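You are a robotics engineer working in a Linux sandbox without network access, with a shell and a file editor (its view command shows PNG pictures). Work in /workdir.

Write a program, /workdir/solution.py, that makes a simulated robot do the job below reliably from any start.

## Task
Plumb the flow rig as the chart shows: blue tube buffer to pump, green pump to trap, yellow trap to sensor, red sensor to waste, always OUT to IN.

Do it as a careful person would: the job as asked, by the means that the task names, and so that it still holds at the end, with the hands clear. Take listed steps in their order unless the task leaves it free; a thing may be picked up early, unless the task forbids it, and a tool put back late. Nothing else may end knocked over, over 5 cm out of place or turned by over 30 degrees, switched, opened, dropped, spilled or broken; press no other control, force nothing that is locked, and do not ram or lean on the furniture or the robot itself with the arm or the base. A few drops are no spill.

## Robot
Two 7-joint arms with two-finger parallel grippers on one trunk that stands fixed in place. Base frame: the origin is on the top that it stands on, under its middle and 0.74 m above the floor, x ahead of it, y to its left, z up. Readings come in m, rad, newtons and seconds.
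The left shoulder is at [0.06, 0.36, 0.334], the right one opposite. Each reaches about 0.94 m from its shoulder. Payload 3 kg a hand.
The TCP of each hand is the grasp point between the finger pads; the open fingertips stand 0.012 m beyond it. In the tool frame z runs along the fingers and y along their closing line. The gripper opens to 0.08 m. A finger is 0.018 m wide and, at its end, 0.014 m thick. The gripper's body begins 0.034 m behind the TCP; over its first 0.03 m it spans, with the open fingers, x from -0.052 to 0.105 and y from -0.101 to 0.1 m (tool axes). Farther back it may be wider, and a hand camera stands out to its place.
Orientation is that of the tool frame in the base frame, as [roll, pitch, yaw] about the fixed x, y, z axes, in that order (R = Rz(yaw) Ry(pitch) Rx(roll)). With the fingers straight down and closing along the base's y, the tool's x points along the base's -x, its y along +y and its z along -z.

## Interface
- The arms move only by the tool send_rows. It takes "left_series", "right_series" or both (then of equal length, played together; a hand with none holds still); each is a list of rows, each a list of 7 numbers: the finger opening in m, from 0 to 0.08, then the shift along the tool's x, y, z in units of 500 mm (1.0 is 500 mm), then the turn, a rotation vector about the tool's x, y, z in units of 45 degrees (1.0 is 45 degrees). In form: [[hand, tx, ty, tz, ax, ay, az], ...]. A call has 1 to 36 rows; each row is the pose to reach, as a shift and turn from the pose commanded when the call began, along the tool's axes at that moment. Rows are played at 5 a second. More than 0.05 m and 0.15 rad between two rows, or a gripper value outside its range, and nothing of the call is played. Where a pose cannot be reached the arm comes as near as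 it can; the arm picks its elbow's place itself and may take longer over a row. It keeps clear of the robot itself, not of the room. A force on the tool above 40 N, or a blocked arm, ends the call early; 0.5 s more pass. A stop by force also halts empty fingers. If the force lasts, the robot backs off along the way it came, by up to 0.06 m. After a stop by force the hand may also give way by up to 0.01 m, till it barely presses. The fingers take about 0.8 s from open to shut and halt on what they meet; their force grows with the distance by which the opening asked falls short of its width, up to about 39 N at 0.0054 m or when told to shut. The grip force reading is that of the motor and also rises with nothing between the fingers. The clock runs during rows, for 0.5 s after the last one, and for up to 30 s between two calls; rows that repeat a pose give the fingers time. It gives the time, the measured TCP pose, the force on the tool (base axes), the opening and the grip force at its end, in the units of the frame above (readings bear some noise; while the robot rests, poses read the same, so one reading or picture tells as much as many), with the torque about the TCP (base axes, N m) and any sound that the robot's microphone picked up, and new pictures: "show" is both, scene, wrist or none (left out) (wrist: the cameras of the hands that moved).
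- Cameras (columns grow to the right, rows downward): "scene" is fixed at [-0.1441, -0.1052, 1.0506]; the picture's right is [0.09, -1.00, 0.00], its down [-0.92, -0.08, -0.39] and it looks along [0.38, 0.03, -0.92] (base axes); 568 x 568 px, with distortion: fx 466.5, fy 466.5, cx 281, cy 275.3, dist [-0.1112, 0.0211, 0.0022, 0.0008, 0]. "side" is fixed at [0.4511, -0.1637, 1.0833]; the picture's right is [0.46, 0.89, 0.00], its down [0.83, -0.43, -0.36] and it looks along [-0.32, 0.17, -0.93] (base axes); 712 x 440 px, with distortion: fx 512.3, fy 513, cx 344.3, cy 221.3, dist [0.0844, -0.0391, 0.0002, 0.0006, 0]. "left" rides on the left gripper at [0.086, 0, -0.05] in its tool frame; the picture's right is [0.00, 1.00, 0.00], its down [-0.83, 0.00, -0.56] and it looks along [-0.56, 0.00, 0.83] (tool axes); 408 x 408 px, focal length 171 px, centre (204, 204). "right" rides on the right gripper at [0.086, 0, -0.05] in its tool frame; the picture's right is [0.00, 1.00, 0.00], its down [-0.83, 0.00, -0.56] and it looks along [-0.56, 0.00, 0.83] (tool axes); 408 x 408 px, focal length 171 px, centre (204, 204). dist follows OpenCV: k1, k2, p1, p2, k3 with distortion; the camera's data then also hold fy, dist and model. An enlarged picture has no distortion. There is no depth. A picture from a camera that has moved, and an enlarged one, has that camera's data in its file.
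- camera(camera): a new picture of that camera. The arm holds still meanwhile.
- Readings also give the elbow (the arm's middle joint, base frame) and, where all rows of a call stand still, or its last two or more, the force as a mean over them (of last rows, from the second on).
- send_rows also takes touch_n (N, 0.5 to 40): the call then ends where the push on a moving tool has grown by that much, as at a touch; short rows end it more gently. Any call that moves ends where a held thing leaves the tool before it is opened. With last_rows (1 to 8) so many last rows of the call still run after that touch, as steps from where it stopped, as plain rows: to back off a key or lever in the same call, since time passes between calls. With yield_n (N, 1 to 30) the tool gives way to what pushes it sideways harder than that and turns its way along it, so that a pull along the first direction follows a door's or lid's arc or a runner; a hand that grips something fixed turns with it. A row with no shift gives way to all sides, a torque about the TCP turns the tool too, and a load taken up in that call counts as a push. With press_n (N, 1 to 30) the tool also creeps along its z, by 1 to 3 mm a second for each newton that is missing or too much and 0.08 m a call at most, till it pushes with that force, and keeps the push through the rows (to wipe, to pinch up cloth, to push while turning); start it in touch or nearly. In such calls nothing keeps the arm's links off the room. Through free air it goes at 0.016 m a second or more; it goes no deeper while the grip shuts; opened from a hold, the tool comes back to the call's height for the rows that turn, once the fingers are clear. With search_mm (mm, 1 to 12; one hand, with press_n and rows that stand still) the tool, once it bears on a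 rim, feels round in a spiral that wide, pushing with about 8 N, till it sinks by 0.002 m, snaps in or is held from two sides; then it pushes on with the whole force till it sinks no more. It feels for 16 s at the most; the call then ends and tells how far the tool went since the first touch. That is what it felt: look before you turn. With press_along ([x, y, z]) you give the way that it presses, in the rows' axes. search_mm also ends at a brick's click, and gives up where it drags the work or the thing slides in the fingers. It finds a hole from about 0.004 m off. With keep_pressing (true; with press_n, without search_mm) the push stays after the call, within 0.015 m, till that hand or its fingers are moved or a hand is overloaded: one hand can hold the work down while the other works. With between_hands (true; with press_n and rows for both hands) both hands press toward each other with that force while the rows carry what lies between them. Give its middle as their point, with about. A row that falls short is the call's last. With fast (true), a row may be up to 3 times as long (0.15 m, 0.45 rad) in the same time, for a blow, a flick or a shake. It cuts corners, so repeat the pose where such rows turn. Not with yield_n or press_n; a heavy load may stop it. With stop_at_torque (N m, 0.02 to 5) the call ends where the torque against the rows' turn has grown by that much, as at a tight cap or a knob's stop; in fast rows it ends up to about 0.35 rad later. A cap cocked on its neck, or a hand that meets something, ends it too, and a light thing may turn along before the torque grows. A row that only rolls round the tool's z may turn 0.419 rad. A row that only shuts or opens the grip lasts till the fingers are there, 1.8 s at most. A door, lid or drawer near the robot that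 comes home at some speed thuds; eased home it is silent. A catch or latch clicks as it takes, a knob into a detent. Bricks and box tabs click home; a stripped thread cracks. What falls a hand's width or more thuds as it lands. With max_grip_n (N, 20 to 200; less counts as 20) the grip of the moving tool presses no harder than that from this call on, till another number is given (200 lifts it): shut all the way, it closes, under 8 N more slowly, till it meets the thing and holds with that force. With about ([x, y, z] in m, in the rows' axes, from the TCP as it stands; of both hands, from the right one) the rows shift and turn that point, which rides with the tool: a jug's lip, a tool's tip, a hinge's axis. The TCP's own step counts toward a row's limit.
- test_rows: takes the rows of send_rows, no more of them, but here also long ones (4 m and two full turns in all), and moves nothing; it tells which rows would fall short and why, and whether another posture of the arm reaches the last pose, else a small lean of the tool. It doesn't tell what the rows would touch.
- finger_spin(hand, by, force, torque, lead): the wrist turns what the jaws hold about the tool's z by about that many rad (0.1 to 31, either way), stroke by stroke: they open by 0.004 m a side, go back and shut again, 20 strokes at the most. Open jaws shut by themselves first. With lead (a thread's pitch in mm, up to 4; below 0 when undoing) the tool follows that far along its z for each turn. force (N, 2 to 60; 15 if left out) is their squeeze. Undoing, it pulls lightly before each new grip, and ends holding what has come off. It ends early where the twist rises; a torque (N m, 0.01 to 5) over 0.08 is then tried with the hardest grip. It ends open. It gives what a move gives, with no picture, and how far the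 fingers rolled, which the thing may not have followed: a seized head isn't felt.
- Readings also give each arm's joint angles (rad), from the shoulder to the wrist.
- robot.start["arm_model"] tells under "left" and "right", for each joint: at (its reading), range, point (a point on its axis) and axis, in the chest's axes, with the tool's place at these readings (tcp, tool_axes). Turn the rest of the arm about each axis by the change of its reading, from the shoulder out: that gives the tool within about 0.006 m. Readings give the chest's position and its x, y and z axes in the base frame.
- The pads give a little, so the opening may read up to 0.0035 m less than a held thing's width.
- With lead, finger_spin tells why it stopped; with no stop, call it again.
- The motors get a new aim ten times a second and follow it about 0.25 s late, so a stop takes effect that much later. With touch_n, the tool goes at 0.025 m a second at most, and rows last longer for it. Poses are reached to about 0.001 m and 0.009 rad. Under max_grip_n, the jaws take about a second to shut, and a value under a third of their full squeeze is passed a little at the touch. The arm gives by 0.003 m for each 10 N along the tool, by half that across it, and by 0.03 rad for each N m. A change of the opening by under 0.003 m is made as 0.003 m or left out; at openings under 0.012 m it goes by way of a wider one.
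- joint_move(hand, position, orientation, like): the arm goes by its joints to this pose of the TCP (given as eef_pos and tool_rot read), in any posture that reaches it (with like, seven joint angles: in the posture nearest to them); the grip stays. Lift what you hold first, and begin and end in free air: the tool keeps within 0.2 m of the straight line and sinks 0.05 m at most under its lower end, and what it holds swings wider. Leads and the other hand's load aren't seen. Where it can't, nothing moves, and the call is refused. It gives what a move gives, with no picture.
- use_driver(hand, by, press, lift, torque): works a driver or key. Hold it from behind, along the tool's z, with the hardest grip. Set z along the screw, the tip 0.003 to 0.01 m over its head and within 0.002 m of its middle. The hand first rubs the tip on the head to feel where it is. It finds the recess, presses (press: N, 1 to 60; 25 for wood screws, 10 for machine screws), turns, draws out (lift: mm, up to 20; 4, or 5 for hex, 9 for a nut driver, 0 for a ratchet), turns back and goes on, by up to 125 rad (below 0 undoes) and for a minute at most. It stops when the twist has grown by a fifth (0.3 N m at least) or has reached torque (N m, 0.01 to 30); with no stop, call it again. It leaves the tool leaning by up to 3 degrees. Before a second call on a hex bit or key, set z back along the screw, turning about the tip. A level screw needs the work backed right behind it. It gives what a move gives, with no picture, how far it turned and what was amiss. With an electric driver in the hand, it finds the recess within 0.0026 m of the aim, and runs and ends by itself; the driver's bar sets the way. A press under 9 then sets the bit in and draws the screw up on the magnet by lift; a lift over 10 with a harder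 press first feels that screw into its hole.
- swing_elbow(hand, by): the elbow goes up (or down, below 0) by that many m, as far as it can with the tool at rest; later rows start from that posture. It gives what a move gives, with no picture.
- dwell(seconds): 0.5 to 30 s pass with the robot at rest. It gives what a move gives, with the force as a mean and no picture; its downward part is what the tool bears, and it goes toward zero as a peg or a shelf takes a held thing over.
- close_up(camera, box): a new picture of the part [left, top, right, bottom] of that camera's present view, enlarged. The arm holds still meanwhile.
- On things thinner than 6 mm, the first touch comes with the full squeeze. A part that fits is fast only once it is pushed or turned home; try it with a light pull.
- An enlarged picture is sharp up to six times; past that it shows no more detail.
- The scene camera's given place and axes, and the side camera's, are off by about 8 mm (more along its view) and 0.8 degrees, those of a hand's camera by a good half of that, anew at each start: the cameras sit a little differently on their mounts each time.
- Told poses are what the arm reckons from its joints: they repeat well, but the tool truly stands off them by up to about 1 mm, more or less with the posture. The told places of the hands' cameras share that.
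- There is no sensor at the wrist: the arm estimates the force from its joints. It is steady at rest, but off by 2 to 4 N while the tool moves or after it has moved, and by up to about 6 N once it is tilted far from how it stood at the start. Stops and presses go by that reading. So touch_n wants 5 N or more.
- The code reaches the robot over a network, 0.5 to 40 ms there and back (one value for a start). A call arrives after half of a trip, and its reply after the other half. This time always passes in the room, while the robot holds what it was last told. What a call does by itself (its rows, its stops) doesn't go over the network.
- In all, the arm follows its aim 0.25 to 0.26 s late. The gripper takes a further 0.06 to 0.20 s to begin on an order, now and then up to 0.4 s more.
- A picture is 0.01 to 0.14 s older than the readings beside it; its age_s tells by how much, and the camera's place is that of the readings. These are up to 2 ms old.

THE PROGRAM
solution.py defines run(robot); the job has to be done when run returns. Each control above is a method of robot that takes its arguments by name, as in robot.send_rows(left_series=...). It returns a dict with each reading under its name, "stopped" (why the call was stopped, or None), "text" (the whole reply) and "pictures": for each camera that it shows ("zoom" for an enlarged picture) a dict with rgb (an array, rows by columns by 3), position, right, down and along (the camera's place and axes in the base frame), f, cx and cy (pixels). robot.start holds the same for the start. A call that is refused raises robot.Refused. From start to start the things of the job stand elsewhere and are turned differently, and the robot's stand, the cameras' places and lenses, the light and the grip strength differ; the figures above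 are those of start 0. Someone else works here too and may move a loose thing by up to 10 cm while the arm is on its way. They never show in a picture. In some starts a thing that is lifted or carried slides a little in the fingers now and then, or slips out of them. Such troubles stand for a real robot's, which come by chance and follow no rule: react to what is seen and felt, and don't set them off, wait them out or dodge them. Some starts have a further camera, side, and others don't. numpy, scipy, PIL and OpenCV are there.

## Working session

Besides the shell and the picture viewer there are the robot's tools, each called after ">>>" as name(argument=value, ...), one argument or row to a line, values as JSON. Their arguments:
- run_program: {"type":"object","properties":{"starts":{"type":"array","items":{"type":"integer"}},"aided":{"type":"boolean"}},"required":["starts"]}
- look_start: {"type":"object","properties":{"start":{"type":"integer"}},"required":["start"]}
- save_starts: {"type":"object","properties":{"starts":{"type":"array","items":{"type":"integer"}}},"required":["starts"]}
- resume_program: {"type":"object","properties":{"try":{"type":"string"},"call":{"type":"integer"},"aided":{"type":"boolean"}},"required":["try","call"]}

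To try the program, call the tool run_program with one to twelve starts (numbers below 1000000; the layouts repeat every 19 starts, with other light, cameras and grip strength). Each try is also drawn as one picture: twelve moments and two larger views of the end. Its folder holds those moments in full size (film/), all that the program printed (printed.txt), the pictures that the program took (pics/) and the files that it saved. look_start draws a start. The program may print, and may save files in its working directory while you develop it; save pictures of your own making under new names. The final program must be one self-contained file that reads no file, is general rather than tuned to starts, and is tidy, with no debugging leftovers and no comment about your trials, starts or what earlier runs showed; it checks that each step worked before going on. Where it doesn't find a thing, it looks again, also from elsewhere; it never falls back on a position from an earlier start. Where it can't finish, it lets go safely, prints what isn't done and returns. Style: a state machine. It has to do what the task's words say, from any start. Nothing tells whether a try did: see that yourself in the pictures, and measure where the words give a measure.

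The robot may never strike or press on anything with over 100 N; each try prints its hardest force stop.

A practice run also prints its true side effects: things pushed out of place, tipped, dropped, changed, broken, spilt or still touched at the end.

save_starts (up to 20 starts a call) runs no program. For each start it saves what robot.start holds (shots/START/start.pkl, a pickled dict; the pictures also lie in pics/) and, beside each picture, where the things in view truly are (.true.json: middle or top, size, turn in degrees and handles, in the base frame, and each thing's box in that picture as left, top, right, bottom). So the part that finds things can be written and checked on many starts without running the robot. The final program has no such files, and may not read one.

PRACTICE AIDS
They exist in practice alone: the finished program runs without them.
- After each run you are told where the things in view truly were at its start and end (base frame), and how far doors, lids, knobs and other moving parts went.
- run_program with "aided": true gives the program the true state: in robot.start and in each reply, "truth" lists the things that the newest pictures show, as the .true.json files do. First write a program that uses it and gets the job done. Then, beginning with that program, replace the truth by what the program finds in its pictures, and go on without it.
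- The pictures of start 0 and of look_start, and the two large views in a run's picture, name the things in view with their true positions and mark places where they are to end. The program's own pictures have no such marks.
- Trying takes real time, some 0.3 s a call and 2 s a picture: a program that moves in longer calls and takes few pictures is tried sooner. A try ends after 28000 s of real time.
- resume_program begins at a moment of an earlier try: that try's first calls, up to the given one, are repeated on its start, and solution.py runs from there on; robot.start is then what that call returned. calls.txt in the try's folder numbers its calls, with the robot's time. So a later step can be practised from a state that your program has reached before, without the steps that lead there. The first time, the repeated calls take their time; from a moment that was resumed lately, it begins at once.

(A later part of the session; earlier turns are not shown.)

```bash
cd /workdir; ls; wc -l src/*; cat dev/build.sh; cat dev/wrap.py
```

```text
__pycache__
dev
pics
runs
shots
solution.py
src
src_013
src_015
src_017
src_021
src_024
src_028
src_029
src_031
start0
v
  204 src/a_model.py
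  383 src/b_see.py
  254 src/c_plan.py
  183 src/d_move.py
  826 src/e_job.py
 1850 total
cd /workdir
cat src/a_model.py src/b_see.py src/c_plan.py src/d_move.py src/e_job.py > dev/clean.py
if [ "$1" = final ]; then cp dev/clean.py solution.py; else cat dev/clean.py dev/wrap.py > solution.py; fi
python3 -m py_compile solution.py && wc -l solution.py


# ======================= development logging (not part of the final program) =======================
import pickle as _pk, time as _tm, traceback as _tb
np.set_printoptions(precision=4, suppress=True, linewidth=200)
_LOG = {'views': [], 'events': []}
_F = open('dev.txt', 'w')
def _say(*a):
    print(*a, file=_F, flush=True)
_PL = [None]; _LIMIT = 2000
class _Spy:
    def __init__(s, r): s._r = r; s.start = r.start; s.Refused = r.Refused; s.truth = None; s.n = 0
    def __getattr__(s, k):
        f = getattr(s._r, k)
        def g(**kw):
            r = f(**kw); s.n += 1
            if r.get('time_s', 0) > _LIMIT: raise RuntimeError('dev time limit')
            s.t = r.get('time_s', 0)
            if r.get('truth'): s.truth = r['truth']
            if k in ('camera', 'close_up'):
                s.pic = list(r['pictures'].values())[0]
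            elif k == 'test_rows':
                if 'fall short' in r['text']: _say('      test no:', r['text'][28:130])
            else:
                h = kw.get('hand') or ('left' if 'left_series' in kw else 'right')
                ex = [l for l in r['text'].split('\n') if not l.startswith(("left_", "right_", "chest", "time_s", "head")) and "joints allow" not in l]
                R = Rotation.from_euler('xyz', r[h + '_tool_rot']).as_matrix() @ np.diag([-1., 1, -1])
                e = Rotation.from_matrix(R).as_euler('ZYX', degrees=True) * [1, -1, 1]
                _say(f"    #{s.n} {r['time_s']} {k[:4]} {h[0]} {[a for a in kw if a.endswith('_n')] or ''} p", np.array(r[h + '_eef_pos']), np.round(e, 1), 'F', r[h + '_contact_force'], 'w', r[h + '_width'], 'q', np.round(r[h + '_joint angles'], 1), 'ey', r[h + '_elbow'][1], ' | '.join(ex)[:330])
            return r
        return g
_look = Arm.look
def _look2(self, points=None):
    v = _look(self, points); pl = _PL[0]
    ok, jpg = cv2.imencode('.png', np.ascontiguousarray(self.robot.pic['rgb'][..., ::-1]))
    g = pl.grip
    _LOG['views'].append(dict({k: x for k, x in self.robot.pic.items() if k != 'rgb'}, png=jpg, n=self.robot.n, cam=self.name, state=pl._state, pos=self.pose.position, axes=self.pose.axes, mount=self.mount, white=self.white, rig=None if self.rig is None else self.rig.pose, truth=self.robot.truth, colour=pl.effort and pl.effort.port.colour, port=pl.effort and PORTS.index(pl.effort.port), held=g and (g.held.position.copy(), g.held.axes), plugged=[PORTS.index(p) for p in pl.plugged], target=pl.target))
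    _say(f'    #{self.robot.n} view {len(_LOG["views"]) - 1}')
    return v
Arm.look = _look2
_fit = fit_connector
def fit_connector(views, colour, guess, spread, rounds=2):
    c = _fit(views, colour, guess, spread, rounds)
    if len(views) == 1: _say('      fit', colour, np.round((c.centre - guess.centre) * 1000, 1), round(heading_of(c.axis) - heading_of(guess.axis), 1), round(c.quality, 2))
    return c
_mh = measure_held
def measure_held(view, colour, expected):
    p = _mh(view, colour, expected)
    ts = [t for t in _PL[0].robot.truth or [] if t['name'] == colour + ' connector']
    t = min(ts, key=lambda t: np.linalg.norm(np.array(t['centre']) - expected.position)) if ts else None
    _say('      held', None if p is None else (np.round((p.position - expected.position) * 1000, 1), round(pitch_of(p.axes[:, 0]))), 'true', t and (np.round((np.array(t['centre']) - expected.position) * 1000, 1), t['tilt'] - 90))
    return p
pl_lines = lambda p: p.lines and not p.connectors
def _wrap_state(name):
    f = getattr(Plumber, name)
    def g(self):
        self._state = name; t = _tm.process_time()
        _say(name.upper(), self.effort and self.effort.port, self.arm and self.arm.name)
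        n0 = self.robot.n
        try: r = f(self)
        except (Setback, self.robot.Refused) as e: _say('  SETBACK', e); raise
        finally: _LOG['events'].append((name, self.effort and PORTS.index(self.effort.port), n0))
        if name == 'find_the_rig':
            for a in self.arms: _say('  rig', a.rig and a.rig.pose, a.mount)
        if name == 'seek': _say('  target', self.target)
        if name == 'follow_tube' and pl_lines(self): _say('  conn', self.lines[0][0].centre, round(heading_of(self.lines[0][0].axis)), 0, 0.0)
        if name == 'lay_out': _say('  end', self.target)
        if name == 'survey':
            for c in self.connectors: _say('  conn', c.centre, round(heading_of(c.axis)), round(pitch_of(c.axis)), round(c.quality, 2))
            for t_ in self.robot.truth or []:
                if t_['name'] == self.effort.port.colour + ' connector': _say('  true', t_['centre'], wrap(t_['yaw'] + 90), t_['tilt'] - 90)
        if name == 'choose_grip' and r.__name__ == 'hover':
            q = self.grip; e = Rotation.from_matrix(q.pose.axes @ np.diag([-1., 1, -1])).as_euler('ZYX', degrees=True) * [1, -1, 1]
            _say('  grip', q.pose.position, np.round(e), 'spot', round(q.spot, 3), 'open', round(q.opening, 3), 'cost', round(q.cost, 2), 'plug' if q.fit_to_plug else '', 'side', np.round(q.sidestep[:2] * 1000))
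        if _tm.process_time() - t > 2: _say('  cpu', round(_tm.process_time() - t, 1))
        return r
    g.__name__ = name
    setattr(Plumber, name, g)
for _n in 'clear_the_way find_the_rig choose_port seek survey follow_tube choose_grip hover take stow fetch lay_out carry aim press inspect reseat recover finish'.split():
    if hasattr(Plumber, _n): _wrap_state(_n)
def run(robot):
    pl = _PL[0] = Plumber(_Spy(robot))
    try:
        pl.run()
    except Exception:
        _say(_tb.format_exc()); print(_tb.format_exc()[-500:] if 'dev time' not in _tb.format_exc() else 'DEV LIMIT')
    ev = _LOG['events']
    print(' '.join(f"{k}:" + ''.join({'seek': 's', 'survey': 'v', 'follow_tube': 'f', 'take': 't', 'lay_out': 'L', 'stow': 'S', 'fetch': 'F', 'press': 'P', 'recover': '!', 'inspect': 'I', 'reseat': 'R'}.get(n, '') for n, p, _ in ev if p == k) for k in range(8)))
    _pk.dump(_LOG, open('log.pkl', 'wb'))
```

```bash
cd /workdir; sed -n 1,420p src/e_job.py
```

```text
# ---------------------------------------------------------------------------------------------
# The state machine
# ---------------------------------------------------------------------------------------------

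MOST_LOOKS = 24  # for one port
MOST_STOWING_LOOKS = 8
MOST_IDLE_LOOKS = 3
MOST_INSPECTIONS = 12
MOST_SETBACKS = 30
PLUGGING_LIMIT = 0.1  # how far toward its own side an arm can plug
# Places (x, y, tilt) by way of which the left hand may travel; leaning back unwinds the arm.
DETOURS = ([], [(0.215, -0.04, 8.0)], [(0.22, -0.04, -10.0)])
# The way (x, y, z, tilt, yaw) of the left hand round the rig's corner to its siding, with a tube
# hanging from it; the right one mirrors it.
HOIST_WAY = ((0.30, 0.0, 0.44, -20), (0.31, 0.14, 0.44, -20), (0.31, 0.28, 0.44, -20),
             (0.33, 0.43, 0.44, -20), (0.42, 0.49, 0.44, 0, 90))
# The way on which each hand lets a hanging tube down, on the side where no tube is plugged yet.
LANDING_WAYS = {"left": ((0.25, -0.2, 0.44, 0), (0.25, -0.2, 0.25, 0), (0.24, -0.2, 0.12, 10)),
                "right": ((0.29, 0.15, 0.44, -20), (0.26, 0.14, 0.24, -10), (0.24, 0.06, 0.14, 0))}
# How the left hand may turn and roll to get at a port, plainest first; the right one mirrors it.
APPROACHES = np.array([(0, 0), (0, 8), (0, -8), (0, 15), (0, -15), (0, 22), (0, -22), (-2, -15),
                       (-2, -22), (-3.5, -22), (-3.5, -28)])
# Turns and slopes about a port's mouth that free a connector which sticks half way.
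ROCKING = [(0, 0), (0, 0), (0, 0), (0, 2), (0, 4), (0, 6), (0, 8), (0, 8), (3, 6), (3, 3), (0, 3),
           (-3, 3), (-3, 0), (0, -2), (0, -4), (0, -4), (0, -1)]


@dataclass
class Effort:
    """What has been tried for the port in hand."""
    port: Port
    keeper: Arm = None  # the arm that is to stow the tube, if it isn't to be plugged yet
    looks: int = 0
    idle_looks: int = 0  # since the tube was last moved
    blind_looks: int = 0  # those of them that showed no end of it
    snags: int = 0
    rechecked: bool = False
    stuck: set = field(default_factory=set)  # arms that found no good grip as things lie
    too_short: set = field(default_factory=set)  # arms that didn't reach the port
    bad_grips: list = field(default_factory=list)
    used_spots: list = field(default_factory=list)


class Plumber:
    """Each state is a method that returns the next state; None ends the job."""

    def __init__(self, robot):
        self.robot = robot
        readings = dict(robot.start)
        self.arms = [Arm(robot, readings, "left", 1), Arm(robot, readings, "right", -1)]
        self.arm = None  # the arm at work; the other one is parked
        self.plugged, self.given_up = set(), []
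        self.effort = self.grip = self.overview = self.target = self.failed_state = None
        self.crept, self.reseated = [], []  # ports whose connector has crept out a little
        self.to_stow = [Effort(PORTS[-4], self.arms[1]), Effort(PORTS[-1], self.arms[0])]
        self.stowed = {}  # for a colour, the arm in whose siding it lies
        self.ends, self.connectors, self.lines, self.clouds = [], [], [], {}
        self.setbacks = self.inspections = 0
        self.verified = False

    def run(self):
        state = self.clear_the_way
        while state is not None and self.setbacks < MOST_SETBACKS + 5:
            try:
                state = state()
            except (Setback, self.robot.Refused) as setback:
                print(f"{state.__name__}: {setback}")
                self.setbacks += 1
                self.failed_state, state = state, self.recover
        missing = [str(port) for port in PORTS if port not in self.plugged]
        print("Not done: " + "; ".join(missing) if missing else "All four tubes are plugged in.")

    # --- getting about ------------------------------------------------------------------------

    @property
    def rig(self):
        return self.arm.rig

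    @property
    def popped(self):
        """Whether a connector was heard to come out since the last inspection."""
        return any(arm.heard_pop for arm in self.arms) and self.inspections < MOST_INSPECTIONS

    @property
    def among_tubes(self):
        """Whether the hand is where it may catch on a plugged tube."""
        return bool(self.plugged) and not self.arm.beside

    def other_arm(self):
        return self.arms[self.arm is self.arms[0]]

    def room(self, pose):
        """How far the hand and the connector in it would be from the rig at this pose."""
        if self.rig is None:
            return np.inf
        points = hand_points(pose, self.arm.opening)
        if self.holding() and self.grip.on_collar:
            points = np.r_[points, (pose @ self.grip.held).place([[NOSE[1], 0.0, -NOSE[2]]])]
        return self.rig.clearance(points, self.plugged)

    def slack(self, pose):
        """The length of tube to spare between the hand at this pose and the end that is plugged."""
        if not self.holding() or self.effort.port.partner not in self.plugged:
            return np.inf
        held, stub = min(self.grip.spot, RELIEF[0]), 0.03  # the tube leaves each hold straight
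        tail = (pose @ self.grip.held).place([held - stub, 0.0, 0.0])
        root = self.rig.seat(self.effort.port.partner).at(RELIEF[0] - stub)
        return TUBE_LENGTH + held + RELIEF[0] - 2 * stub - np.linalg.norm(tail - root)

    def routes(self, goal):
        """Ways to the goal that pass over the tubes and clear the rig, the most direct first."""
        here, side = self.arm.pose, self.arm.side
        gap = min(trunk_gap(here, side), trunk_gap(goal, side)) - 0.008
        margin = min(0.005, self.room(here), self.room(goal)) - 0.001
        spare = min(0.0, self.slack(here), self.slack(goal)) - 0.015
        choices = [TRAVEL_HEIGHTS] if self.holding() else [TRAVEL_HEIGHTS[1:], TRAVEL_HEIGHTS[:1]]
        if here.is_near(goal, 0.025, 20) and min(here.position[2], goal.position[2]) > 0.04:
            yield [goal]
        for heights, detour in itertools.product(choices, [[]] if self.arm.beside else DETOURS):
            for height, slant in itertools.product(heights, (False, True)):
                start, end = (pose.drawn_back(rise / -pose.axes[2, 2]) if slant else
                              pose.shifted(rise * UP) for pose in (here, goal)
                              for rise in [max(height - pose.position[2], 0.0)])
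                middle = [self.arm.mirrored(x, y, height, tilt) for x, y, tilt in detour]
                way = [here, start, *middle, end, goal]
                legs = [(a, b) for a, b in zip(way, way[1:]) if not a.is_near(b, 0.002, 0.5)]
                if all(self.room(pose) > margin and self.slack(pose) > spare
                       and trunk_gap(pose, side) > gap
                       for a, b in legs for pose in a.towards(b, 0.015)):
                    yield [b for _, b in legs[:-1]] + [goal]
                    break

    def route(self, goal, *then):
        """A way to the goal that the arm can follow, also on through further poses; or None."""
        return next((way for way in self.routes(goal) if self.arm.can_reach(*way, *then)), None)

    def travel(self, goal):
        """Go to the goal, or as near to it as the arm comes.

        An empty hand rises from among the tubes gently, and gives way to one that clings to it."""
        arm = self.arm
        rising = self.among_tubes and not self.holding() and arm.pose.position[2] < 0.085
        for limit in (6.0, 6.0, 7.0, 8.0, 15.0):
            way = self.route(goal)
            if way is None and not self.holding() and arm.pose.position[2] < 0.15:
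                opening = arm.opening
                arm.retrace(0.15)
                arm.opening, rising, way = opening, False, self.route(goal)
            way = way or [*self.routes(goal), None][0]
            if way is None:
                raise Setback("there is no clear way")
            if not rising:
                return self.follow(*way)
            if arm.haul(way, limit, 0.02):
                return None
            aside = arm.pose.shifted(0.025 * unit(arm.pull * [1, 1, 0] - 2.0 * self.rig.inward))
            if self.room(aside) > 0.0:
                arm.move(aside, step=0.012)
        raise Setback("a tube clings to the hand")

    def follow(self, *way):
        """Go along a way; with a tube in the hand, gently enough not to pull the others out.

        A tube that catches with one end plugged may be winding round another one. It is taken
        all the way back, to be drawn out from the plugged side."""
        if not (self.holding() and self.among_tubes):
            return self.arm.move(*way, step=0.025 if self.holding() else 0.04)
        effort = self.effort
        winding = effort.port.partner in self.plugged and self.grip.spot > -0.1
        limit = min(6.0 + 1.5 * effort.snags ** 2, 30.0)
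        if not self.arm.haul(way, limit, 0.5 if winding else 0.04):
            effort.snags += 1
            effort.idle_looks = MOST_IDLE_LOOKS * winding
            self.note_bad_grip()
            self.put_down()
            raise Setback("the tube is caught")

    def first_in_reach(self, options, approach):
        """The first option with a pose that the hand gets to by way of approach(option)."""
        failed = []
        for option in options:
            if len(failed) < 40 and not any(option.pose.is_near(pose, 0.02, 3) for pose in failed):
                if self.route(approach(option), option.pose):
                    return option
                failed.append(option.pose)
        return None

    def come_up(self):
        """Bring the working hand up to its ready pose, in a posture with the elbow on top."""
        arm, ready = self.arm, self.arm.ready_pose(self.arm.beside)
        if arm.miss(ready) > 0.01:
            self.travel(ready)
        if arm.pose.position[2] < 0.24:
            arm.raise_whole(0.31)
        if arm.pose.position[2] < 0.24:
            raise Setback("the hand doesn't come up")
        if arm.twisted or arm.miss(ready) > 0.01:
            arm.swing_to(ready)

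    def put_arm_away(self):
        if self.arm is not None:
            self.come_up()
            self.arm.swing_to(self.arm.park_pose, PARK_JOINTS)
            self.arm = None

    def take_arm(self, arm, beside=False):
        """Bring this arm to work, before the rig or in its siding, and park the other one."""
        if arm is not self.arm or arm.beside != beside:
            self.put_arm_away()
            self.arm = arm
            arm.swing_to(arm.ready_pose(beside))
        elif arm.twisted:
            self.come_up()

    def look(self, points=None):
        """A picture from the working hand, without the connectors that are plugged in."""
        view = self.arm.look(points)
        for port in self.plugged:
            view.hide(self.rig.seat(port).rims(RELIEF[0], COLLAR[1], COLLAR[2] + 0.0015))
        return view

    def holding(self):
        return (self.grip is not None and self.arm.opening == 0.0
                and self.arm.width > self.grip.widths[0])

    def let_go(self, gap=0.011):
        """Open the fingers by that much and draw the hand back along them."""
        self.grip = None
        self.arm.set_opening(float(np.clip(self.arm.width + gap, 0.018, 0.08)))
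        self.arm.move(self.arm.pose.drawn_back(0.024), step=0.012)

    def put_down(self):
        """Lower what the hand holds to just above the table, and let go of it."""
        if self.holding():
            self.arm.feel_to(self.arm.pose.at_height(0.028))
        self.grip = None
        self.arm.set_opening(max(self.arm.opening, 0.025))

    def back_off(self):
        """Get the hand out of a tight place, by the first of a few ways that is free."""
        here = self.arm.pose
        goals = [here.shifted(shift) for shift in (
            [0.015, 0.0, 0.025], [0.0, 0.0, 0.03], [-0.02, 0.0, 0.02], [-0.02, 0.0, 0.0],
            [0.0, -0.04 * np.sign(here.position[1]), 0.01])]
        for goal in sorted(goals, key=lambda goal: -min(self.room(goal), 0.006)):
            if self.room(goal) > 0.0:
                with contextlib.suppress(Setback):
                    return self.arm.move(goal, step=0.015)

    def can_deliver(self, arm, port):
        """Whether this arm can take a connector where it is to go: to the port, or to be stowed."""
        if self.effort.keeper:
            return arm is self.effort.keeper
        return (arm.side * self.rig.mouth(port)[1] < PLUGGING_LIMIT
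                and arm.name not in self.effort.too_short)

    def is_final(self, grip, arm):
        """Whether that can be done with this grip, without setting the connector down again."""
        fit = grip.facing if self.effort.keeper else grip.fit_to_plug
        return fit and self.can_deliver(arm, grip.port)

    # --- getting ready ------------------------------------------------------------------------

    def clear_the_way(self):
        """Park both hands high above their sidings."""
        for arm in sorted(self.arms, key=lambda arm: arm.side * arm.pose.position[1]):
            x, y, z = arm.pose.position
            arm.opening = 0.08
            arm.move(Pose(np.array([min(x, 0.54), y, max(z, 0.42)]), tool_axes()), arm.park_pose)
            arm.swing_to(arm.park_pose, PARK_JOINTS)
        return self.find_the_rig

    def find_the_rig(self):
        """With each hand: find the rig, then calibrate the camera on its ports."""
        for arm in self.arms:
            for y, tilt in ((0.0, 12.0), (-0.08, 5.0), (0.05, 20.0)):
                if arm.rig is None:
                    self.take_arm(arm)
                    self.come_up()
                    arm.move(arm.mirrored(0.23, y, 0.24, tilt))
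                    self.calibrate_arm(arm, find_rig(arm.look()))
            if arm.rig is None:
                print(f"The {arm.name} camera doesn't find the rig.")
                return self.finish
        return self.choose_port

    def calibrate_arm(self, arm, rough):
        if rough is None:
            return
        arm.rig, views, side, result = rough, [], arm.side, None
        try:
            for y, z, yaw, tilt, roll in ((0.03, 0.11, -30, 10, 0), (-0.04, 0.11, 25, 10, 0),
                                          (-0.14, 0.11, 0, 20, 0), (-0.10, 0.16, 0, -10, 15)):
                self.travel(Pose(rough.to_base([-0.065, y * side, z]),
                                 tool_axes(rough.yaw + yaw * side, tilt, roll * side)))
                field_of_view = CAMERA_PLACE + around(UP, 0.82) @ CAMERA_AXES
                views.append(arm.look(arm.pose.place(field_of_view)))
            result = calibrate(views, rough)
        finally:
            arm.mount, arm.rig = result or (np.zeros(6), None)

    # --- finding a connector ------------------------------------------------------------------

    def choose_port(self):
        """Take the tubes in their order; a port that was given up gets a second turn at the end."""
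        waiting = [port for port in PORTS
                   if port not in self.plugged and self.given_up.count(port) < 2]
        if self.to_stow:
            self.effort = self.to_stow.pop(0)
            self.take_arm(self.effort.keeper)
            return self.seek
        if self.crept and not waiting:
            return self.reseat
        if self.popped or not (waiting or self.verified or self.inspections >= MOST_INSPECTIONS):
            return self.inspect
        if not waiting:
            return self.finish
        self.effort = Effort(min(waiting, key=self.given_up.count))
        return self.seek

    @property
    def loose(self):
        """Whether neither end of the tube in hand is plugged."""
        return self.effort.port.partner not in self.plugged

    def port_for(self, end, ends):
        """Each end of a loose tube goes to the port on its own side, or the tube would twist."""
        port = self.effort.port
        others = [one for one in ends if np.linalg.norm(one.centre - end.centre) > 0.015]
        if not self.loose or len(others) != 1:
            return port
        side = attitude(90.0 * self.arm.side * self.arm.beside) @ self.rig.outward(port)
        return port if (end.centre - others[0].centre) @ side > -0.005 else port.partner

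    def start_with_far_port(self, place):
        """Of a loose tube's ports the farther comes first, as its end tows the other one along."""
        effort = self.effort
        ports = (effort.port, effort.port.partner)
        if self.loose and not (effort.looks or effort.keeper or set(ports) & set(self.given_up)):
            effort.port = max(ports, key=lambda port: abs(self.rig.mouth(port)[1] - place[1]))

    def siding_to_search(self):
        """The arm in whose siding the tube is to be sought next; None for the table before the rig."""
        likeliest = self.stowed.get(self.effort.port.colour)
        places = sorted([None, *self.arms], key=lambda place: place is not likeliest)
        return places[self.effort.blind_looks // 3 % 3] if self.loose else None

    def seek(self):
        """Look over the whole table for a loose end of the right colour, and choose an arm."""
        effort, keeper = self.effort, self.siding_to_search()
        if self.popped:
            return self.inspect
        if effort.keeper and (keeper or effort.looks >= MOST_STOWING_LOOKS):
            return self.choose_port
        if effort.looks >= MOST_LOOKS:
            self.given_up.append(effort.port)
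            return self.choose_port
        self.arm.opening = 0.08
        if not (keeper and self.arm.beside):
            self.take_overview()
        if keeper:
            self.ends, self.target = [], SIDING_MIDDLE * [1, keeper.side, 1]
            self.start_with_far_port(self.target)
            self.take_arm(keeper, beside=True)
            return self.survey
        if effort.idle_looks >= MOST_IDLE_LOOKS and not self.loose:
            return self.follow_tube
        if not self.ends:
            self.target = self.rig.to_base([-0.1, (0.0, 0.17, -0.17)[effort.idle_looks % 3], 0.0])
            return self.survey
        self.start_with_far_port(np.mean([end.centre for end in self.ends], axis=0))
        ends = sorted(self.ends, key=lambda end: self.port_for(end, self.ends) != effort.port)
        place = ends[effort.idle_looks // 2 % len(ends)].centre
        close = [end.centre for end in ends if np.linalg.norm(end.centre - place) < 0.1]
        self.target = np.mean(close, axis=0)
        self.take_arm(min(self.arms, key=lambda arm: self.arm_cost(arm, place)))
        return self.survey

    def take_overview(self):
        """Look at all the table before the rig, and note where the tube's free ends seem to be."""
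        self.take_arm(self.arm)
        y = (0.0, -0.1, 0.04)[self.effort.idle_looks // 2 % 3]
        self.travel(self.arm.mirrored(self.rig.origin[0] - 0.02, y, 0.24, -20.0))
        self.overview = self.look()
        ends = spot_connectors([self.overview], self.effort.port.colour, self.rig, np.zeros(3),
                               (COLLAR[2],), 0.3, reach=0.4)[:1 + self.loose]
        self.ends = [end for end in ends if end.quality > ends[0].quality - 0.25]

    def arm_cost(self, arm, place):
        """Arms work best on the side away from them; the one that can deliver is preferred."""
        effort = self.effort
        ys = arm.side * np.array([place[1], self.rig.mouth(effort.port)[1]])
        hardship = strain(Pose(place + 0.008 * UP, tool_axes(0.0, 13.0)), arm.side)
        return (20.0 * (arm.name in effort.stuck) + 2.0 * min(hardship, 4.0)
                + (10.0 if effort.keeper else 2.0) * (not self.can_deliver(arm, effort.port))
                + 0.5 * (arm is not self.arm) + 8.0 * max(*ys, 0.03))

    def measure(self):
        """Measure the connectors and the tubes about the target from three sides."""
        effort, arm, views = self.effort, self.arm, []
        effort.looks += 1
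        effort.idle_looks += 1
        arm.opening = 0.08
        if arm.beside:
            (x, y, _), area = SIDING_MIDDLE, around(self.target, 0.14)
            stands = [(x + 0.02, y, 0.18, -15.0)]
            stands += [(x - 0.02, y + aside, 0.16, -6.0) for aside in (0.055, -0.055)]
        else:
            x, y = self.rig.origin[0], np.clip(arm.side * self.target[1], -0.12, 0.0)
            area = around(np.r_[min(self.target[0] - 0.02, x - 0.11), self.target[1], 0.0], 0.125)
            stands = [(x - 0.02, y, 0.18, -20.0)]
            stands += [(x - 0.075, y + aside, 0.16, -6.0) for aside in (0.08, -0.08)]
        for stand in stands:
            self.travel(arm.mirrored(*stand))
            views.append(self.look(area))
        self.connectors = measure_connectors(views, effort.port.colour, self.rig, self.target)
        self.clouds = {colour: np.r_[tube_points(views, colour, self.rig),
                                     nose_points(views, colour, self.rig, self.target)]
                       for colour in PAINTS}
```

```bash
cd /workdir; sed -n 420,830p src/e_job.py
```

```text
    def survey(self):
        """Take a close look at the loose ends, and at their tube for places to grip it."""
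        effort = self.effort
        self.measure()
        self.lines = [(connector, line_behind(connector, self.clouds[effort.port.colour]))
                      for connector in self.connectors]
        effort.blind_looks += not self.lines
        for port, connector in itertools.product((effort.port, effort.port.partner),
                                                 self.connectors):
            depth, beside = self.depth_in(port, connector)
            if beside < 0.003 and depth > NOSE[1] - NOSE[0] - 0.0015:
                self.plugged.add(port)
                return self.choose_port
        return self.choose_grip if self.lines else self.seek

    def follow_tube(self):
        """The loose end is hidden or caught: follow the tube from its plugged end instead."""
        effort, anchor = self.effort, self.rig.seat(self.effort.port.partner)
        self.target = anchor.at(-0.08) + 0.07 * self.rig.outward(effort.port)
        self.take_arm(min(self.arms, key=lambda arm: arm.side * self.target[1]))
        self.measure()
        effort.idle_looks, effort.stuck, self.connectors = 0, set(), []
        line = line_from(anchor, effort.port.colour, self.clouds)
        if not line:
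            return self.seek
        spot, point, way = line[-1]
        self.lines = [(Connector(point - spot * way * [1, 1, 0], way), line)]
        return self.choose_grip

    def depth_in(self, port, connector):
        """How deep the nose's tip is in the port, and how far from the port's axis."""
        depth, side, height = (connector.at(NOSE[1]) - self.rig.mouth(port)) @ self.rig.axes
        return depth, np.hypot(side, height)

    def ranked_grips(self, grips, arm):
        """The grips that this arm may reach, with what they cost it, the cheapest first.

        The oftener the connector has been laid out in vain, the dearer it is to do so again."""
        detour = min(1.65 + 0.6 * len(self.effort.used_spots), 5.0)
        ranked = [replace(grip, cost=grip.cost + strain(grip.pose, arm.side)
                          + detour * (not self.is_final(grip, arm))) for grip in grips]
        return sorted((grip for grip in ranked if grip.cost < np.inf), key=lambda grip: grip.cost)

    def choose_grip(self):
        """Take the cheapest grip that the arm reaches, unless the other arm has a better one."""
        effort, grips, scene = self.effort, [], (self.clouds, self.rig, self.plugged)
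        for connector, line in self.lines:
            port = self.port_for(connector, max(self.connectors, self.ends, key=len))
            for grip in possible_grips(connector, line, port, *scene):
                grip.cost += (1.0 if effort.keeper else 3.0) * (port != effort.port)
                risk = winding_risk(grip.point, port, *scene)
                grip.cost += 20.0 * risk / (1 + len(effort.used_spots) // 2)
                for bad in effort.bad_grips:
                    grip.cost += 2.0 * np.exp(-np.linalg.norm(grip.pose.position - bad) / 0.01)
                if not self.arm.beside or (grip.facing and in_siding(grip.pose.position)):
                    grips.append(grip)
        own, other = (self.ranked_grips(grips, arm) for arm in (self.arm, self.other_arm()))
        if other and not effort.stuck:
            own = [grip for grip in own if grip.cost < other[0].cost + 1.2]
        self.arm.opening = 0.025
        self.grip = self.first_in_reach(own, lambda grip: grip.way_in[0])
        if self.grip is not None:
            return self.hover
        effort.stuck = {self.arm.name}
        return self.seek

    # --- taking it ----------------------------------------------------------------------------

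    def hover(self):
        """Stand over the place to be gripped and check that the connector still lies there."""
        grip, effort = self.grip, self.effort
        above, colour = grip.way_in[0], effort.port.colour
        self.arm.opening = grip.opening
        self.travel(above)
        if self.arm.miss(above) > 0.008:
            self.note_bad_grip()
            raise Setback("the hand doesn't get over the connector")
        view = self.look(around(grip.point, 0.035, 0.01))
        if grip.on_collar:
            seen = fit_connector([view], colour, grip.connector, (0.004, 0.004, 0.0003, 8, 1))
            shift = np.linalg.norm(seen.centre - grip.connector.centre)
            there = seen.quality > 0.6 and shift < 0.003
        else:
            patch = grip.point + grid(*[np.linspace(-0.005, 0.005, 5)] * 2, [0.0])[:, :, 0]
            there = view.sample(view.paints[colour] + view.covered(colour), patch).max() > 0.5
        if there or effort.rechecked:
            effort.rechecked = False
            return self.take
        effort.rechecked, self.grip = True, None
        return self.seek

    def note_bad_grip(self):
        """Shun this place from now on; after three bad grips the other arm gets a turn."""
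        self.effort.bad_grips.append(self.grip.pose.position)
        if len(self.effort.bad_grips) % 3 == 0:
            self.effort.stuck = {self.arm.name}

    def take(self):
        """Feel down to the connector, shut the fingers and judge by their width what they hold."""
        grip, arm, effort = self.grip, self.arm, self.effort
        if arm.feel_to(*grip.way_in[1:]) < 0.006:
            arm.set_opening(0.0)
        if not self.holding() or arm.width > grip.widths[1]:
            self.note_bad_grip()
            self.let_go()
            return self.seek
        effort.port, effort.stuck, effort.idle_looks, effort.blind_looks = grip.port, set(), 0, 0
        grip.fit_to_plug &= arm.pose.is_near(grip.pose, 0.003, 5)
        grip.held = arm.pose.inverse() @ grip.pose @ grip.held
        grip.held.position[1] = 0.0
        depth, beside = self.depth_in(effort.port, grip.connector)
        if depth > 0.0 and beside < 0.005 and grip.fit_to_plug:
            return self.press
        self.follow(arm.pose.drawn_back(0.024))
        if arm.beside:
            return self.fetch
        if not self.is_final(grip, arm):
            return self.lay_out
        return self.stow if effort.keeper else self.carry

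    def check_hold(self):
        if not self.holding():
            raise Setback("the connector slipped out")

    def hoist(self, way):
        """Carry a hanging tube along a high way, noting where it would be if it fell."""
        for place in way:
            self.check_hold()
            self.arm.swing_to(self.arm.mirrored(*place))
            self.stowed[self.effort.port.colour] = self.arm if self.arm.beside else None

    def stow(self):
        """Lift the whole tube off the table, and lay it down in the arm's siding."""
        arm, grip = self.arm, self.grip
        self.travel(Pose(np.array([0.26, arm.pose.position[1], 0.29]), tool_axes(0.0, -5.0)))
        self.hoist(HOIST_WAY)
        tilt = pitch_of(-grip.pose.axes[:, 0])
        place = to_siding(arm.side) @ arm.mirrored(0.2, -0.01, grip.pose.position[2] + 0.001, tilt)
        self.travel(place.shifted(0.025 * UP))
        self.check_hold()
        arm.feel_to(place)
        self.let_go()
        return self.choose_port

    def fetch(self):
        """Lift the whole tube out of the siding, and let it down before the rig, still held."""
        arm, grip = self.arm, self.grip
        self.travel(arm.mirrored(*HOIST_WAY[-1]))
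        above, *down = LANDING_WAYS[arm.name]
        self.hoist([*(place for place in HOIST_WAY[-2::-1] if place[1] > above[1]), above])
        arm.move(*(arm.mirrored(*place) for place in down), step=0.02)
        self.check_hold()
        self.connectors, grip.connector.centre = [], arm.pose.position * [1, 1, 0]
        return self.carry if self.is_final(grip, arm) else self.lay_out

    def free_space(self, place):
        """How far the other tubes are from a place on the table, as the overview showed them."""
        offsets = 0.002 * grid(np.arange(-40, 26), np.arange(-25, 26), [0.0])[:, :, 0]
        lying = np.r_[place[:2], TUBE_RADIUS] + offsets
        rise = PORT_HEIGHT + 0.008 + self.rig.to_rig(lying)[..., :1] / 3  # of a tube from a port
        hanging = lying + np.clip(rise, 0.0, PORT_HEIGHT) * UP
        (x, y, _), view, free = np.moveaxis(offsets, -1, 0), self.overview, 0.05
        for colour in set(PAINTS) - {self.effort.port.colour}:
            hung = any(port.colour == colour for port in self.plugged)
            taken = view.sample(view.paints[colour], hanging if hung else lying) > 0.4
            tail = 0.04 * hung  # a hanging tube would also prop up the tube behind the connector
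            free = np.hypot(1.2 * (x - np.clip(x, -tail, 0.0)), y)[taken].min(initial=free)
        return free

    def lane(self):
        """The y at which the connector in hand is best laid, and the cost per metre off it."""
        port = self.effort.port
        in_a_loop = any(Rig.port_y(other) < Rig.port_y(port) < Rig.port_y(other.partner)
                        for other in self.plugged if other.partner in self.plugged)
        if len(self.plugged) > 1 and not in_a_loop:
            return self.rig.mouth(port)[1], 15.0
        return (self.arm.pose.position[1] + self.rig.mouth(port)[1]) / 2, 6.0

    def place_cost(self, place):
        """How badly the connector in hand would lie at this place, for its next grip."""
        effort, y, (lane, price) = self.effort, place[1], self.lane()
        best_depth = 0.06 if MODULE_TOPS[effort.port.module][1] > 0.15 else 0.075
        cost = 30 * abs(self.rig.to_rig(place)[0] + best_depth) + price * abs(y - lane)
        cost += 70 * (0.05 - self.free_space(place))
        sides = [arm.side for arm in self.arms if self.can_deliver(arm, effort.port)]
        cost += 40 * max(sum(sides) * y - 0.04, 0.0)  # within easy reach of an arm that can deliver
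        others = [one for one in self.connectors
                  if one is not self.grip.connector and self.grip.trailing < 0.04]
        for other in others if self.loose else [self.rig.seat(effort.port.partner)]:
            apart = (place - other.centre) @ self.rig.outward(effort.port)  # on the port's side
            cost += 70 * np.clip(0.05 - apart, 0.0, 0.04)
        for used in effort.used_spots:
            cost += np.exp(-np.linalg.norm(place - used) / 0.02)
        return cost

    def laying_places(self):
        """Places for the front of the stiff piece in the hand, with where the connector would end.

        Returns a list of (cost, place, end), the best first."""
        start, partner, places = self.grip.connector.centre, self.effort.port.partner, []
        for depth, y in itertools.product((0.05, 0.06, 0.075, 0.09, 0.11, 0.14),
                                          np.arange(-0.21, 0.211, 0.015)):
            place = np.array([self.rig.to_base([-depth, y, 0.0])[0], y, COLLAR[2]])
            if partner in self.plugged and np.linalg.norm(place - self.rig.mouth(partner)) > 0.21:
                continue
            distance = np.linalg.norm(start - place) + 1e-6
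            end = place + (start - place) * min(self.grip.trailing / distance, 1.0)
            cost = self.place_cost(end) + 40 * max(self.arm.side * y - 0.06, 0.0)
            cost += 80 * max(min(self.grip.trailing, 0.05) - np.linalg.norm(end - start), 0.0)
            places.append((cost, place, end))
        return sorted(places, key=lambda place: place[0])[:90]

    def laying_poses(self):
        """Grips as they could be set down to make the connector lie better, the best first."""
        grip, arm, options = self.grip, self.arm, []
        spare = min(0.015, self.slack(arm.pose) + 0.02)
        hand = grip.held.inverse().shifted([grip.trailing, 0.0, 0.0])
        share = min(grip.trailing / 0.08, 1.0)  # of the trailing tube in the connector's heading
        for (cost, place, end), heading, pitch in itertools.product(
                self.laying_places(), range(-180, 180, 15), (0, 10, -10)):
            pose = Pose(place, attitude(self.rig.yaw + heading, pitch)) @ hand
            height = max(pose.position[2] + abs(pitch) / 3000, lowest_height(pose.axes))
            pose = pose.at_height(height + 0.001)
            hardship = strain(pose, arm.side)
            if (hardship < 3.0 and abs(heading_of(-pose.axes[:, 0])) < 120
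                    and pose.place(HAND_BODY)[:, 2].min() > 0.012
                    and self.slack(pose) > spare and self.room(pose) > 0.005):
                bend = share * wrap(heading_of(end - place) - heading)
                across = abs(wrap(heading + bend))
                needed = 0.04 + 0.1 * np.sin(np.radians(min(across, 180 - across) - 25))
                total = cost + (1 - 0.6 * share) * across / 25 + abs(bend) / 60 + abs(pitch) / 30
                total += 60 * max(needed + self.rig.to_rig(end)[0], 0.0)  # room to grip it again
                options.append(replace(grip, point=end, pose=pose, cost=total + hardship))
        return sorted(options, key=lambda option: option.cost)

    def lay_out(self):
        """Lay the connector in a free place before the rig, pointing at it, for a better grip."""
        arm, effort = self.arm, self.effort
        chosen = self.first_in_reach(self.laying_poses(), lambda one: one.pose.shifted(0.025 * UP))
        if chosen is None:
            self.note_bad_grip()
            self.put_down()
            self.back_off()
            return self.seek
        self.target = chosen.point
        effort.used_spots.append(self.target)
        self.travel(chosen.pose.shifted(0.025 * UP))
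        self.check_hold()
        arm.feel_to(chosen.pose)
        carry_on = self.grip.on_collar and self.can_deliver(arm, effort.port)
        self.let_go()
        return self.survey if carry_on and effort.looks < 3 and not arm.twisted else self.seek

    # --- plugging it --------------------------------------------------------------------------

    def plug_pose(self, gap, yaw, roll):
        """The hand's pose that holds the nose that gap before the port.

        The nose points up a little, as the push bends the wrist the other way. Further pushes
        with the same grip try other slopes."""
        axes = attitude(self.rig.yaw + yaw, (2, 6, -2)[self.grip.presses % 3], roll)
        tip = self.rig.mouth(self.effort.port) - gap * self.rig.inward
        return Pose(tip - NOSE[1] * axes[:, 0], axes) @ self.grip.held.inverse()

    def way_to_port(self):
        """Poses that lead before the port, the last being the one to press from; or None."""
        for yaw, roll in self.arm.side * APPROACHES:
            before = self.plug_pose(0.012, 3 * yaw, roll)
            start, home = self.plug_pose(0.004, yaw, roll), self.plug_pose(-0.011, yaw, roll)
            if self.rig.clearance(home.place(HAND_BODY), self.plugged) > 0.0015:
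                way = self.route(before, start, home)
                if way:
                    return way + [start]
        return None

    def carry(self):
        """Bring the connector before its port."""
        way = self.way_to_port()
        if way is None:
            other_can = self.can_deliver(self.other_arm(), self.effort.port)
            self.effort.too_short = {self.arm.name} if other_can else set()
            return self.lay_out
        self.follow(*way[:-1])
        return self.aim

    def aim(self):
        """Look how the connector now sits in the fingers, and set its nose before the hole."""
        arm, grip = self.arm, self.grip
        self.check_hold()
        expected = arm.pose @ grip.held
        view = arm.look(around(expected.position, 0.015, 0.015))
        seen = measure_held(view, self.effort.port.colour, expected)
        if seen is None:
            grip.held = arm.pose.inverse() @ expected.shifted(-0.012 * UP)  # it may hang lower
            return self.lay_out
        grip.held = arm.pose.inverse() @ seen
        grip.held.position[1] = 0.0
        sound = grip.presses < 3 and grip.lean < MOST_LEAN + 6 and not grip.by_the_rim
        way = sound and self.way_to_port()
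        if not way:
            return self.lay_out
        arm.move(*way, step=0.008)
        if arm.miss(way[-1]) > 0.006:
            raise Setback("the hand doesn't get to the port")
        return self.press

    def press(self):
        """Press the connector in, feeling for the hole and if need be rocking it, till it snaps."""
        arm, port, inward = self.arm, self.effort.port, self.rig.inward
        snapped = arm.push([arm.pose] * 3, inward, search_mm=5)
        if not snapped and self.holding():
            mouth = Pose(self.rig.mouth(port), self.rig.axes)
            hand = mouth.inverse() @ arm.pose
            poses = [mouth @ Pose(np.zeros(3), attitude(*turn)) @ hand for turn in ROCKING]
            snapped = arm.push(poses, inward)
        if snapped:
            self.plugged.add(port)
            self.verified = False
            self.let_go(0.02)
            return self.choose_port
        self.grip.presses += 1
        arm.move(arm.pose.shifted(-0.02 * inward), step=0.005)
        return self.aim

    # --- checking and ending ------------------------------------------------------------------

    def inspect(self):
        """Look at every port; those whose collar doesn't meet the panel are to be done again."""
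        self.inspections += 1
        for arm in self.arms:
            arm.heard_pop = False
        arm, unseen, self.crept = self.arm, set(self.plugged), []
        arm.opening = 0.08
        self.take_arm(arm)
        for y in -arm.side * np.array([0.17, 0.0, -0.17, 0.1, -0.1]):
            seats = {port: self.rig.seat(port) for port in unseen
                     if abs(self.rig.port_y(port) - y) < 0.13}
            if not seats:
                continue
            place = self.rig.to_base([-0.05, y, 0.15])
            place[1] = arm.side * np.clip(arm.side * place[1], -0.18, 0.08)
            self.travel(Pose(place, tool_axes(self.rig.yaw, -5.0)))
            view = arm.look(np.concatenate([around(seat.centre, 0.03) for seat in seats.values()]))
            gaps = {}
            for port, seat in seats.items():
                seen = fit_connector([view], port.colour, seat, (0.004, 0.001, 0.0001, 2, 1))
                gap = (seat.centre - seen.centre) @ self.rig.inward
                if seen.quality > 0.6 and gap < 0.0035:
                    gaps[port] = gap
            unseen -= set(gaps)
            flush = min([0.0002, *gaps.values()])
            self.crept += [port for port, gap in gaps.items()
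                           if gap - flush > 0.0005 + 0.001 * self.reseated.count(port)]
        self.plugged -= unseen
        self.verified = True
        return self.choose_port

    def reseat(self):
        """Take hold of a connector that has crept out a little, and press it home again."""
        self.effort, self.verified = Effort(self.crept.pop()), False
        self.reseated.append(self.effort.port)
        y = self.rig.mouth(self.effort.port)[1]
        self.take_arm(self.arm if self.arm.side * y < 0.05 else self.other_arm())
        arm, seat = self.arm, self.rig.seat(self.effort.port)
        self.grip = make_grip(self.effort.port, seat, PLUG_SPOT, seat.at(PLUG_SPOT), seat.axis,
                              self.rig.yaw, 24.0, 0.009)
        arm.opening = self.grip.opening + 0.003
        for yaw, roll in arm.side * APPROACHES:
            home = self.plug_pose(NOSE[0] - NOSE[1], yaw, roll)
            if self.rig.clearance(home.place(HAND_BODY), self.plugged) > 0.002:
                way = self.route(home.drawn_back(0.03), home)
                if way:
                    arm.move(*way)
                    if arm.feel_to(home) < 0.003:
                        arm.set_opening(0.0)
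                    if self.holding():
                        arm.push([arm.pose] * 5, self.rig.inward, force=22)
                    self.let_go(0.02)
                    break
        return self.choose_port

    def recover(self):
        """After a setback: put down what is held, get the hand clear and look afresh."""
        arm = self.arm
        if arm is None:
            return self.clear_the_way if self.setbacks < MOST_SETBACKS else None
        on_its_way = self.failed_state in (self.take, self.carry, self.aim, self.press)
        if self.holding() and on_its_way and not arm.beside:
            self.back_off()
            return self.lay_out
        self.put_down()
        self.back_off()
        if self.setbacks >= MOST_SETBACKS:
            return self.finish
        if any(arm.rig is None for arm in self.arms):
            return self.find_the_rig
        busy = self.effort is not None and self.effort.port not in self.plugged
        return self.seek if busy else self.choose_port

    def finish(self):
        self.put_arm_away()
        return None


def run(robot):
    Plumber(robot).run()
```

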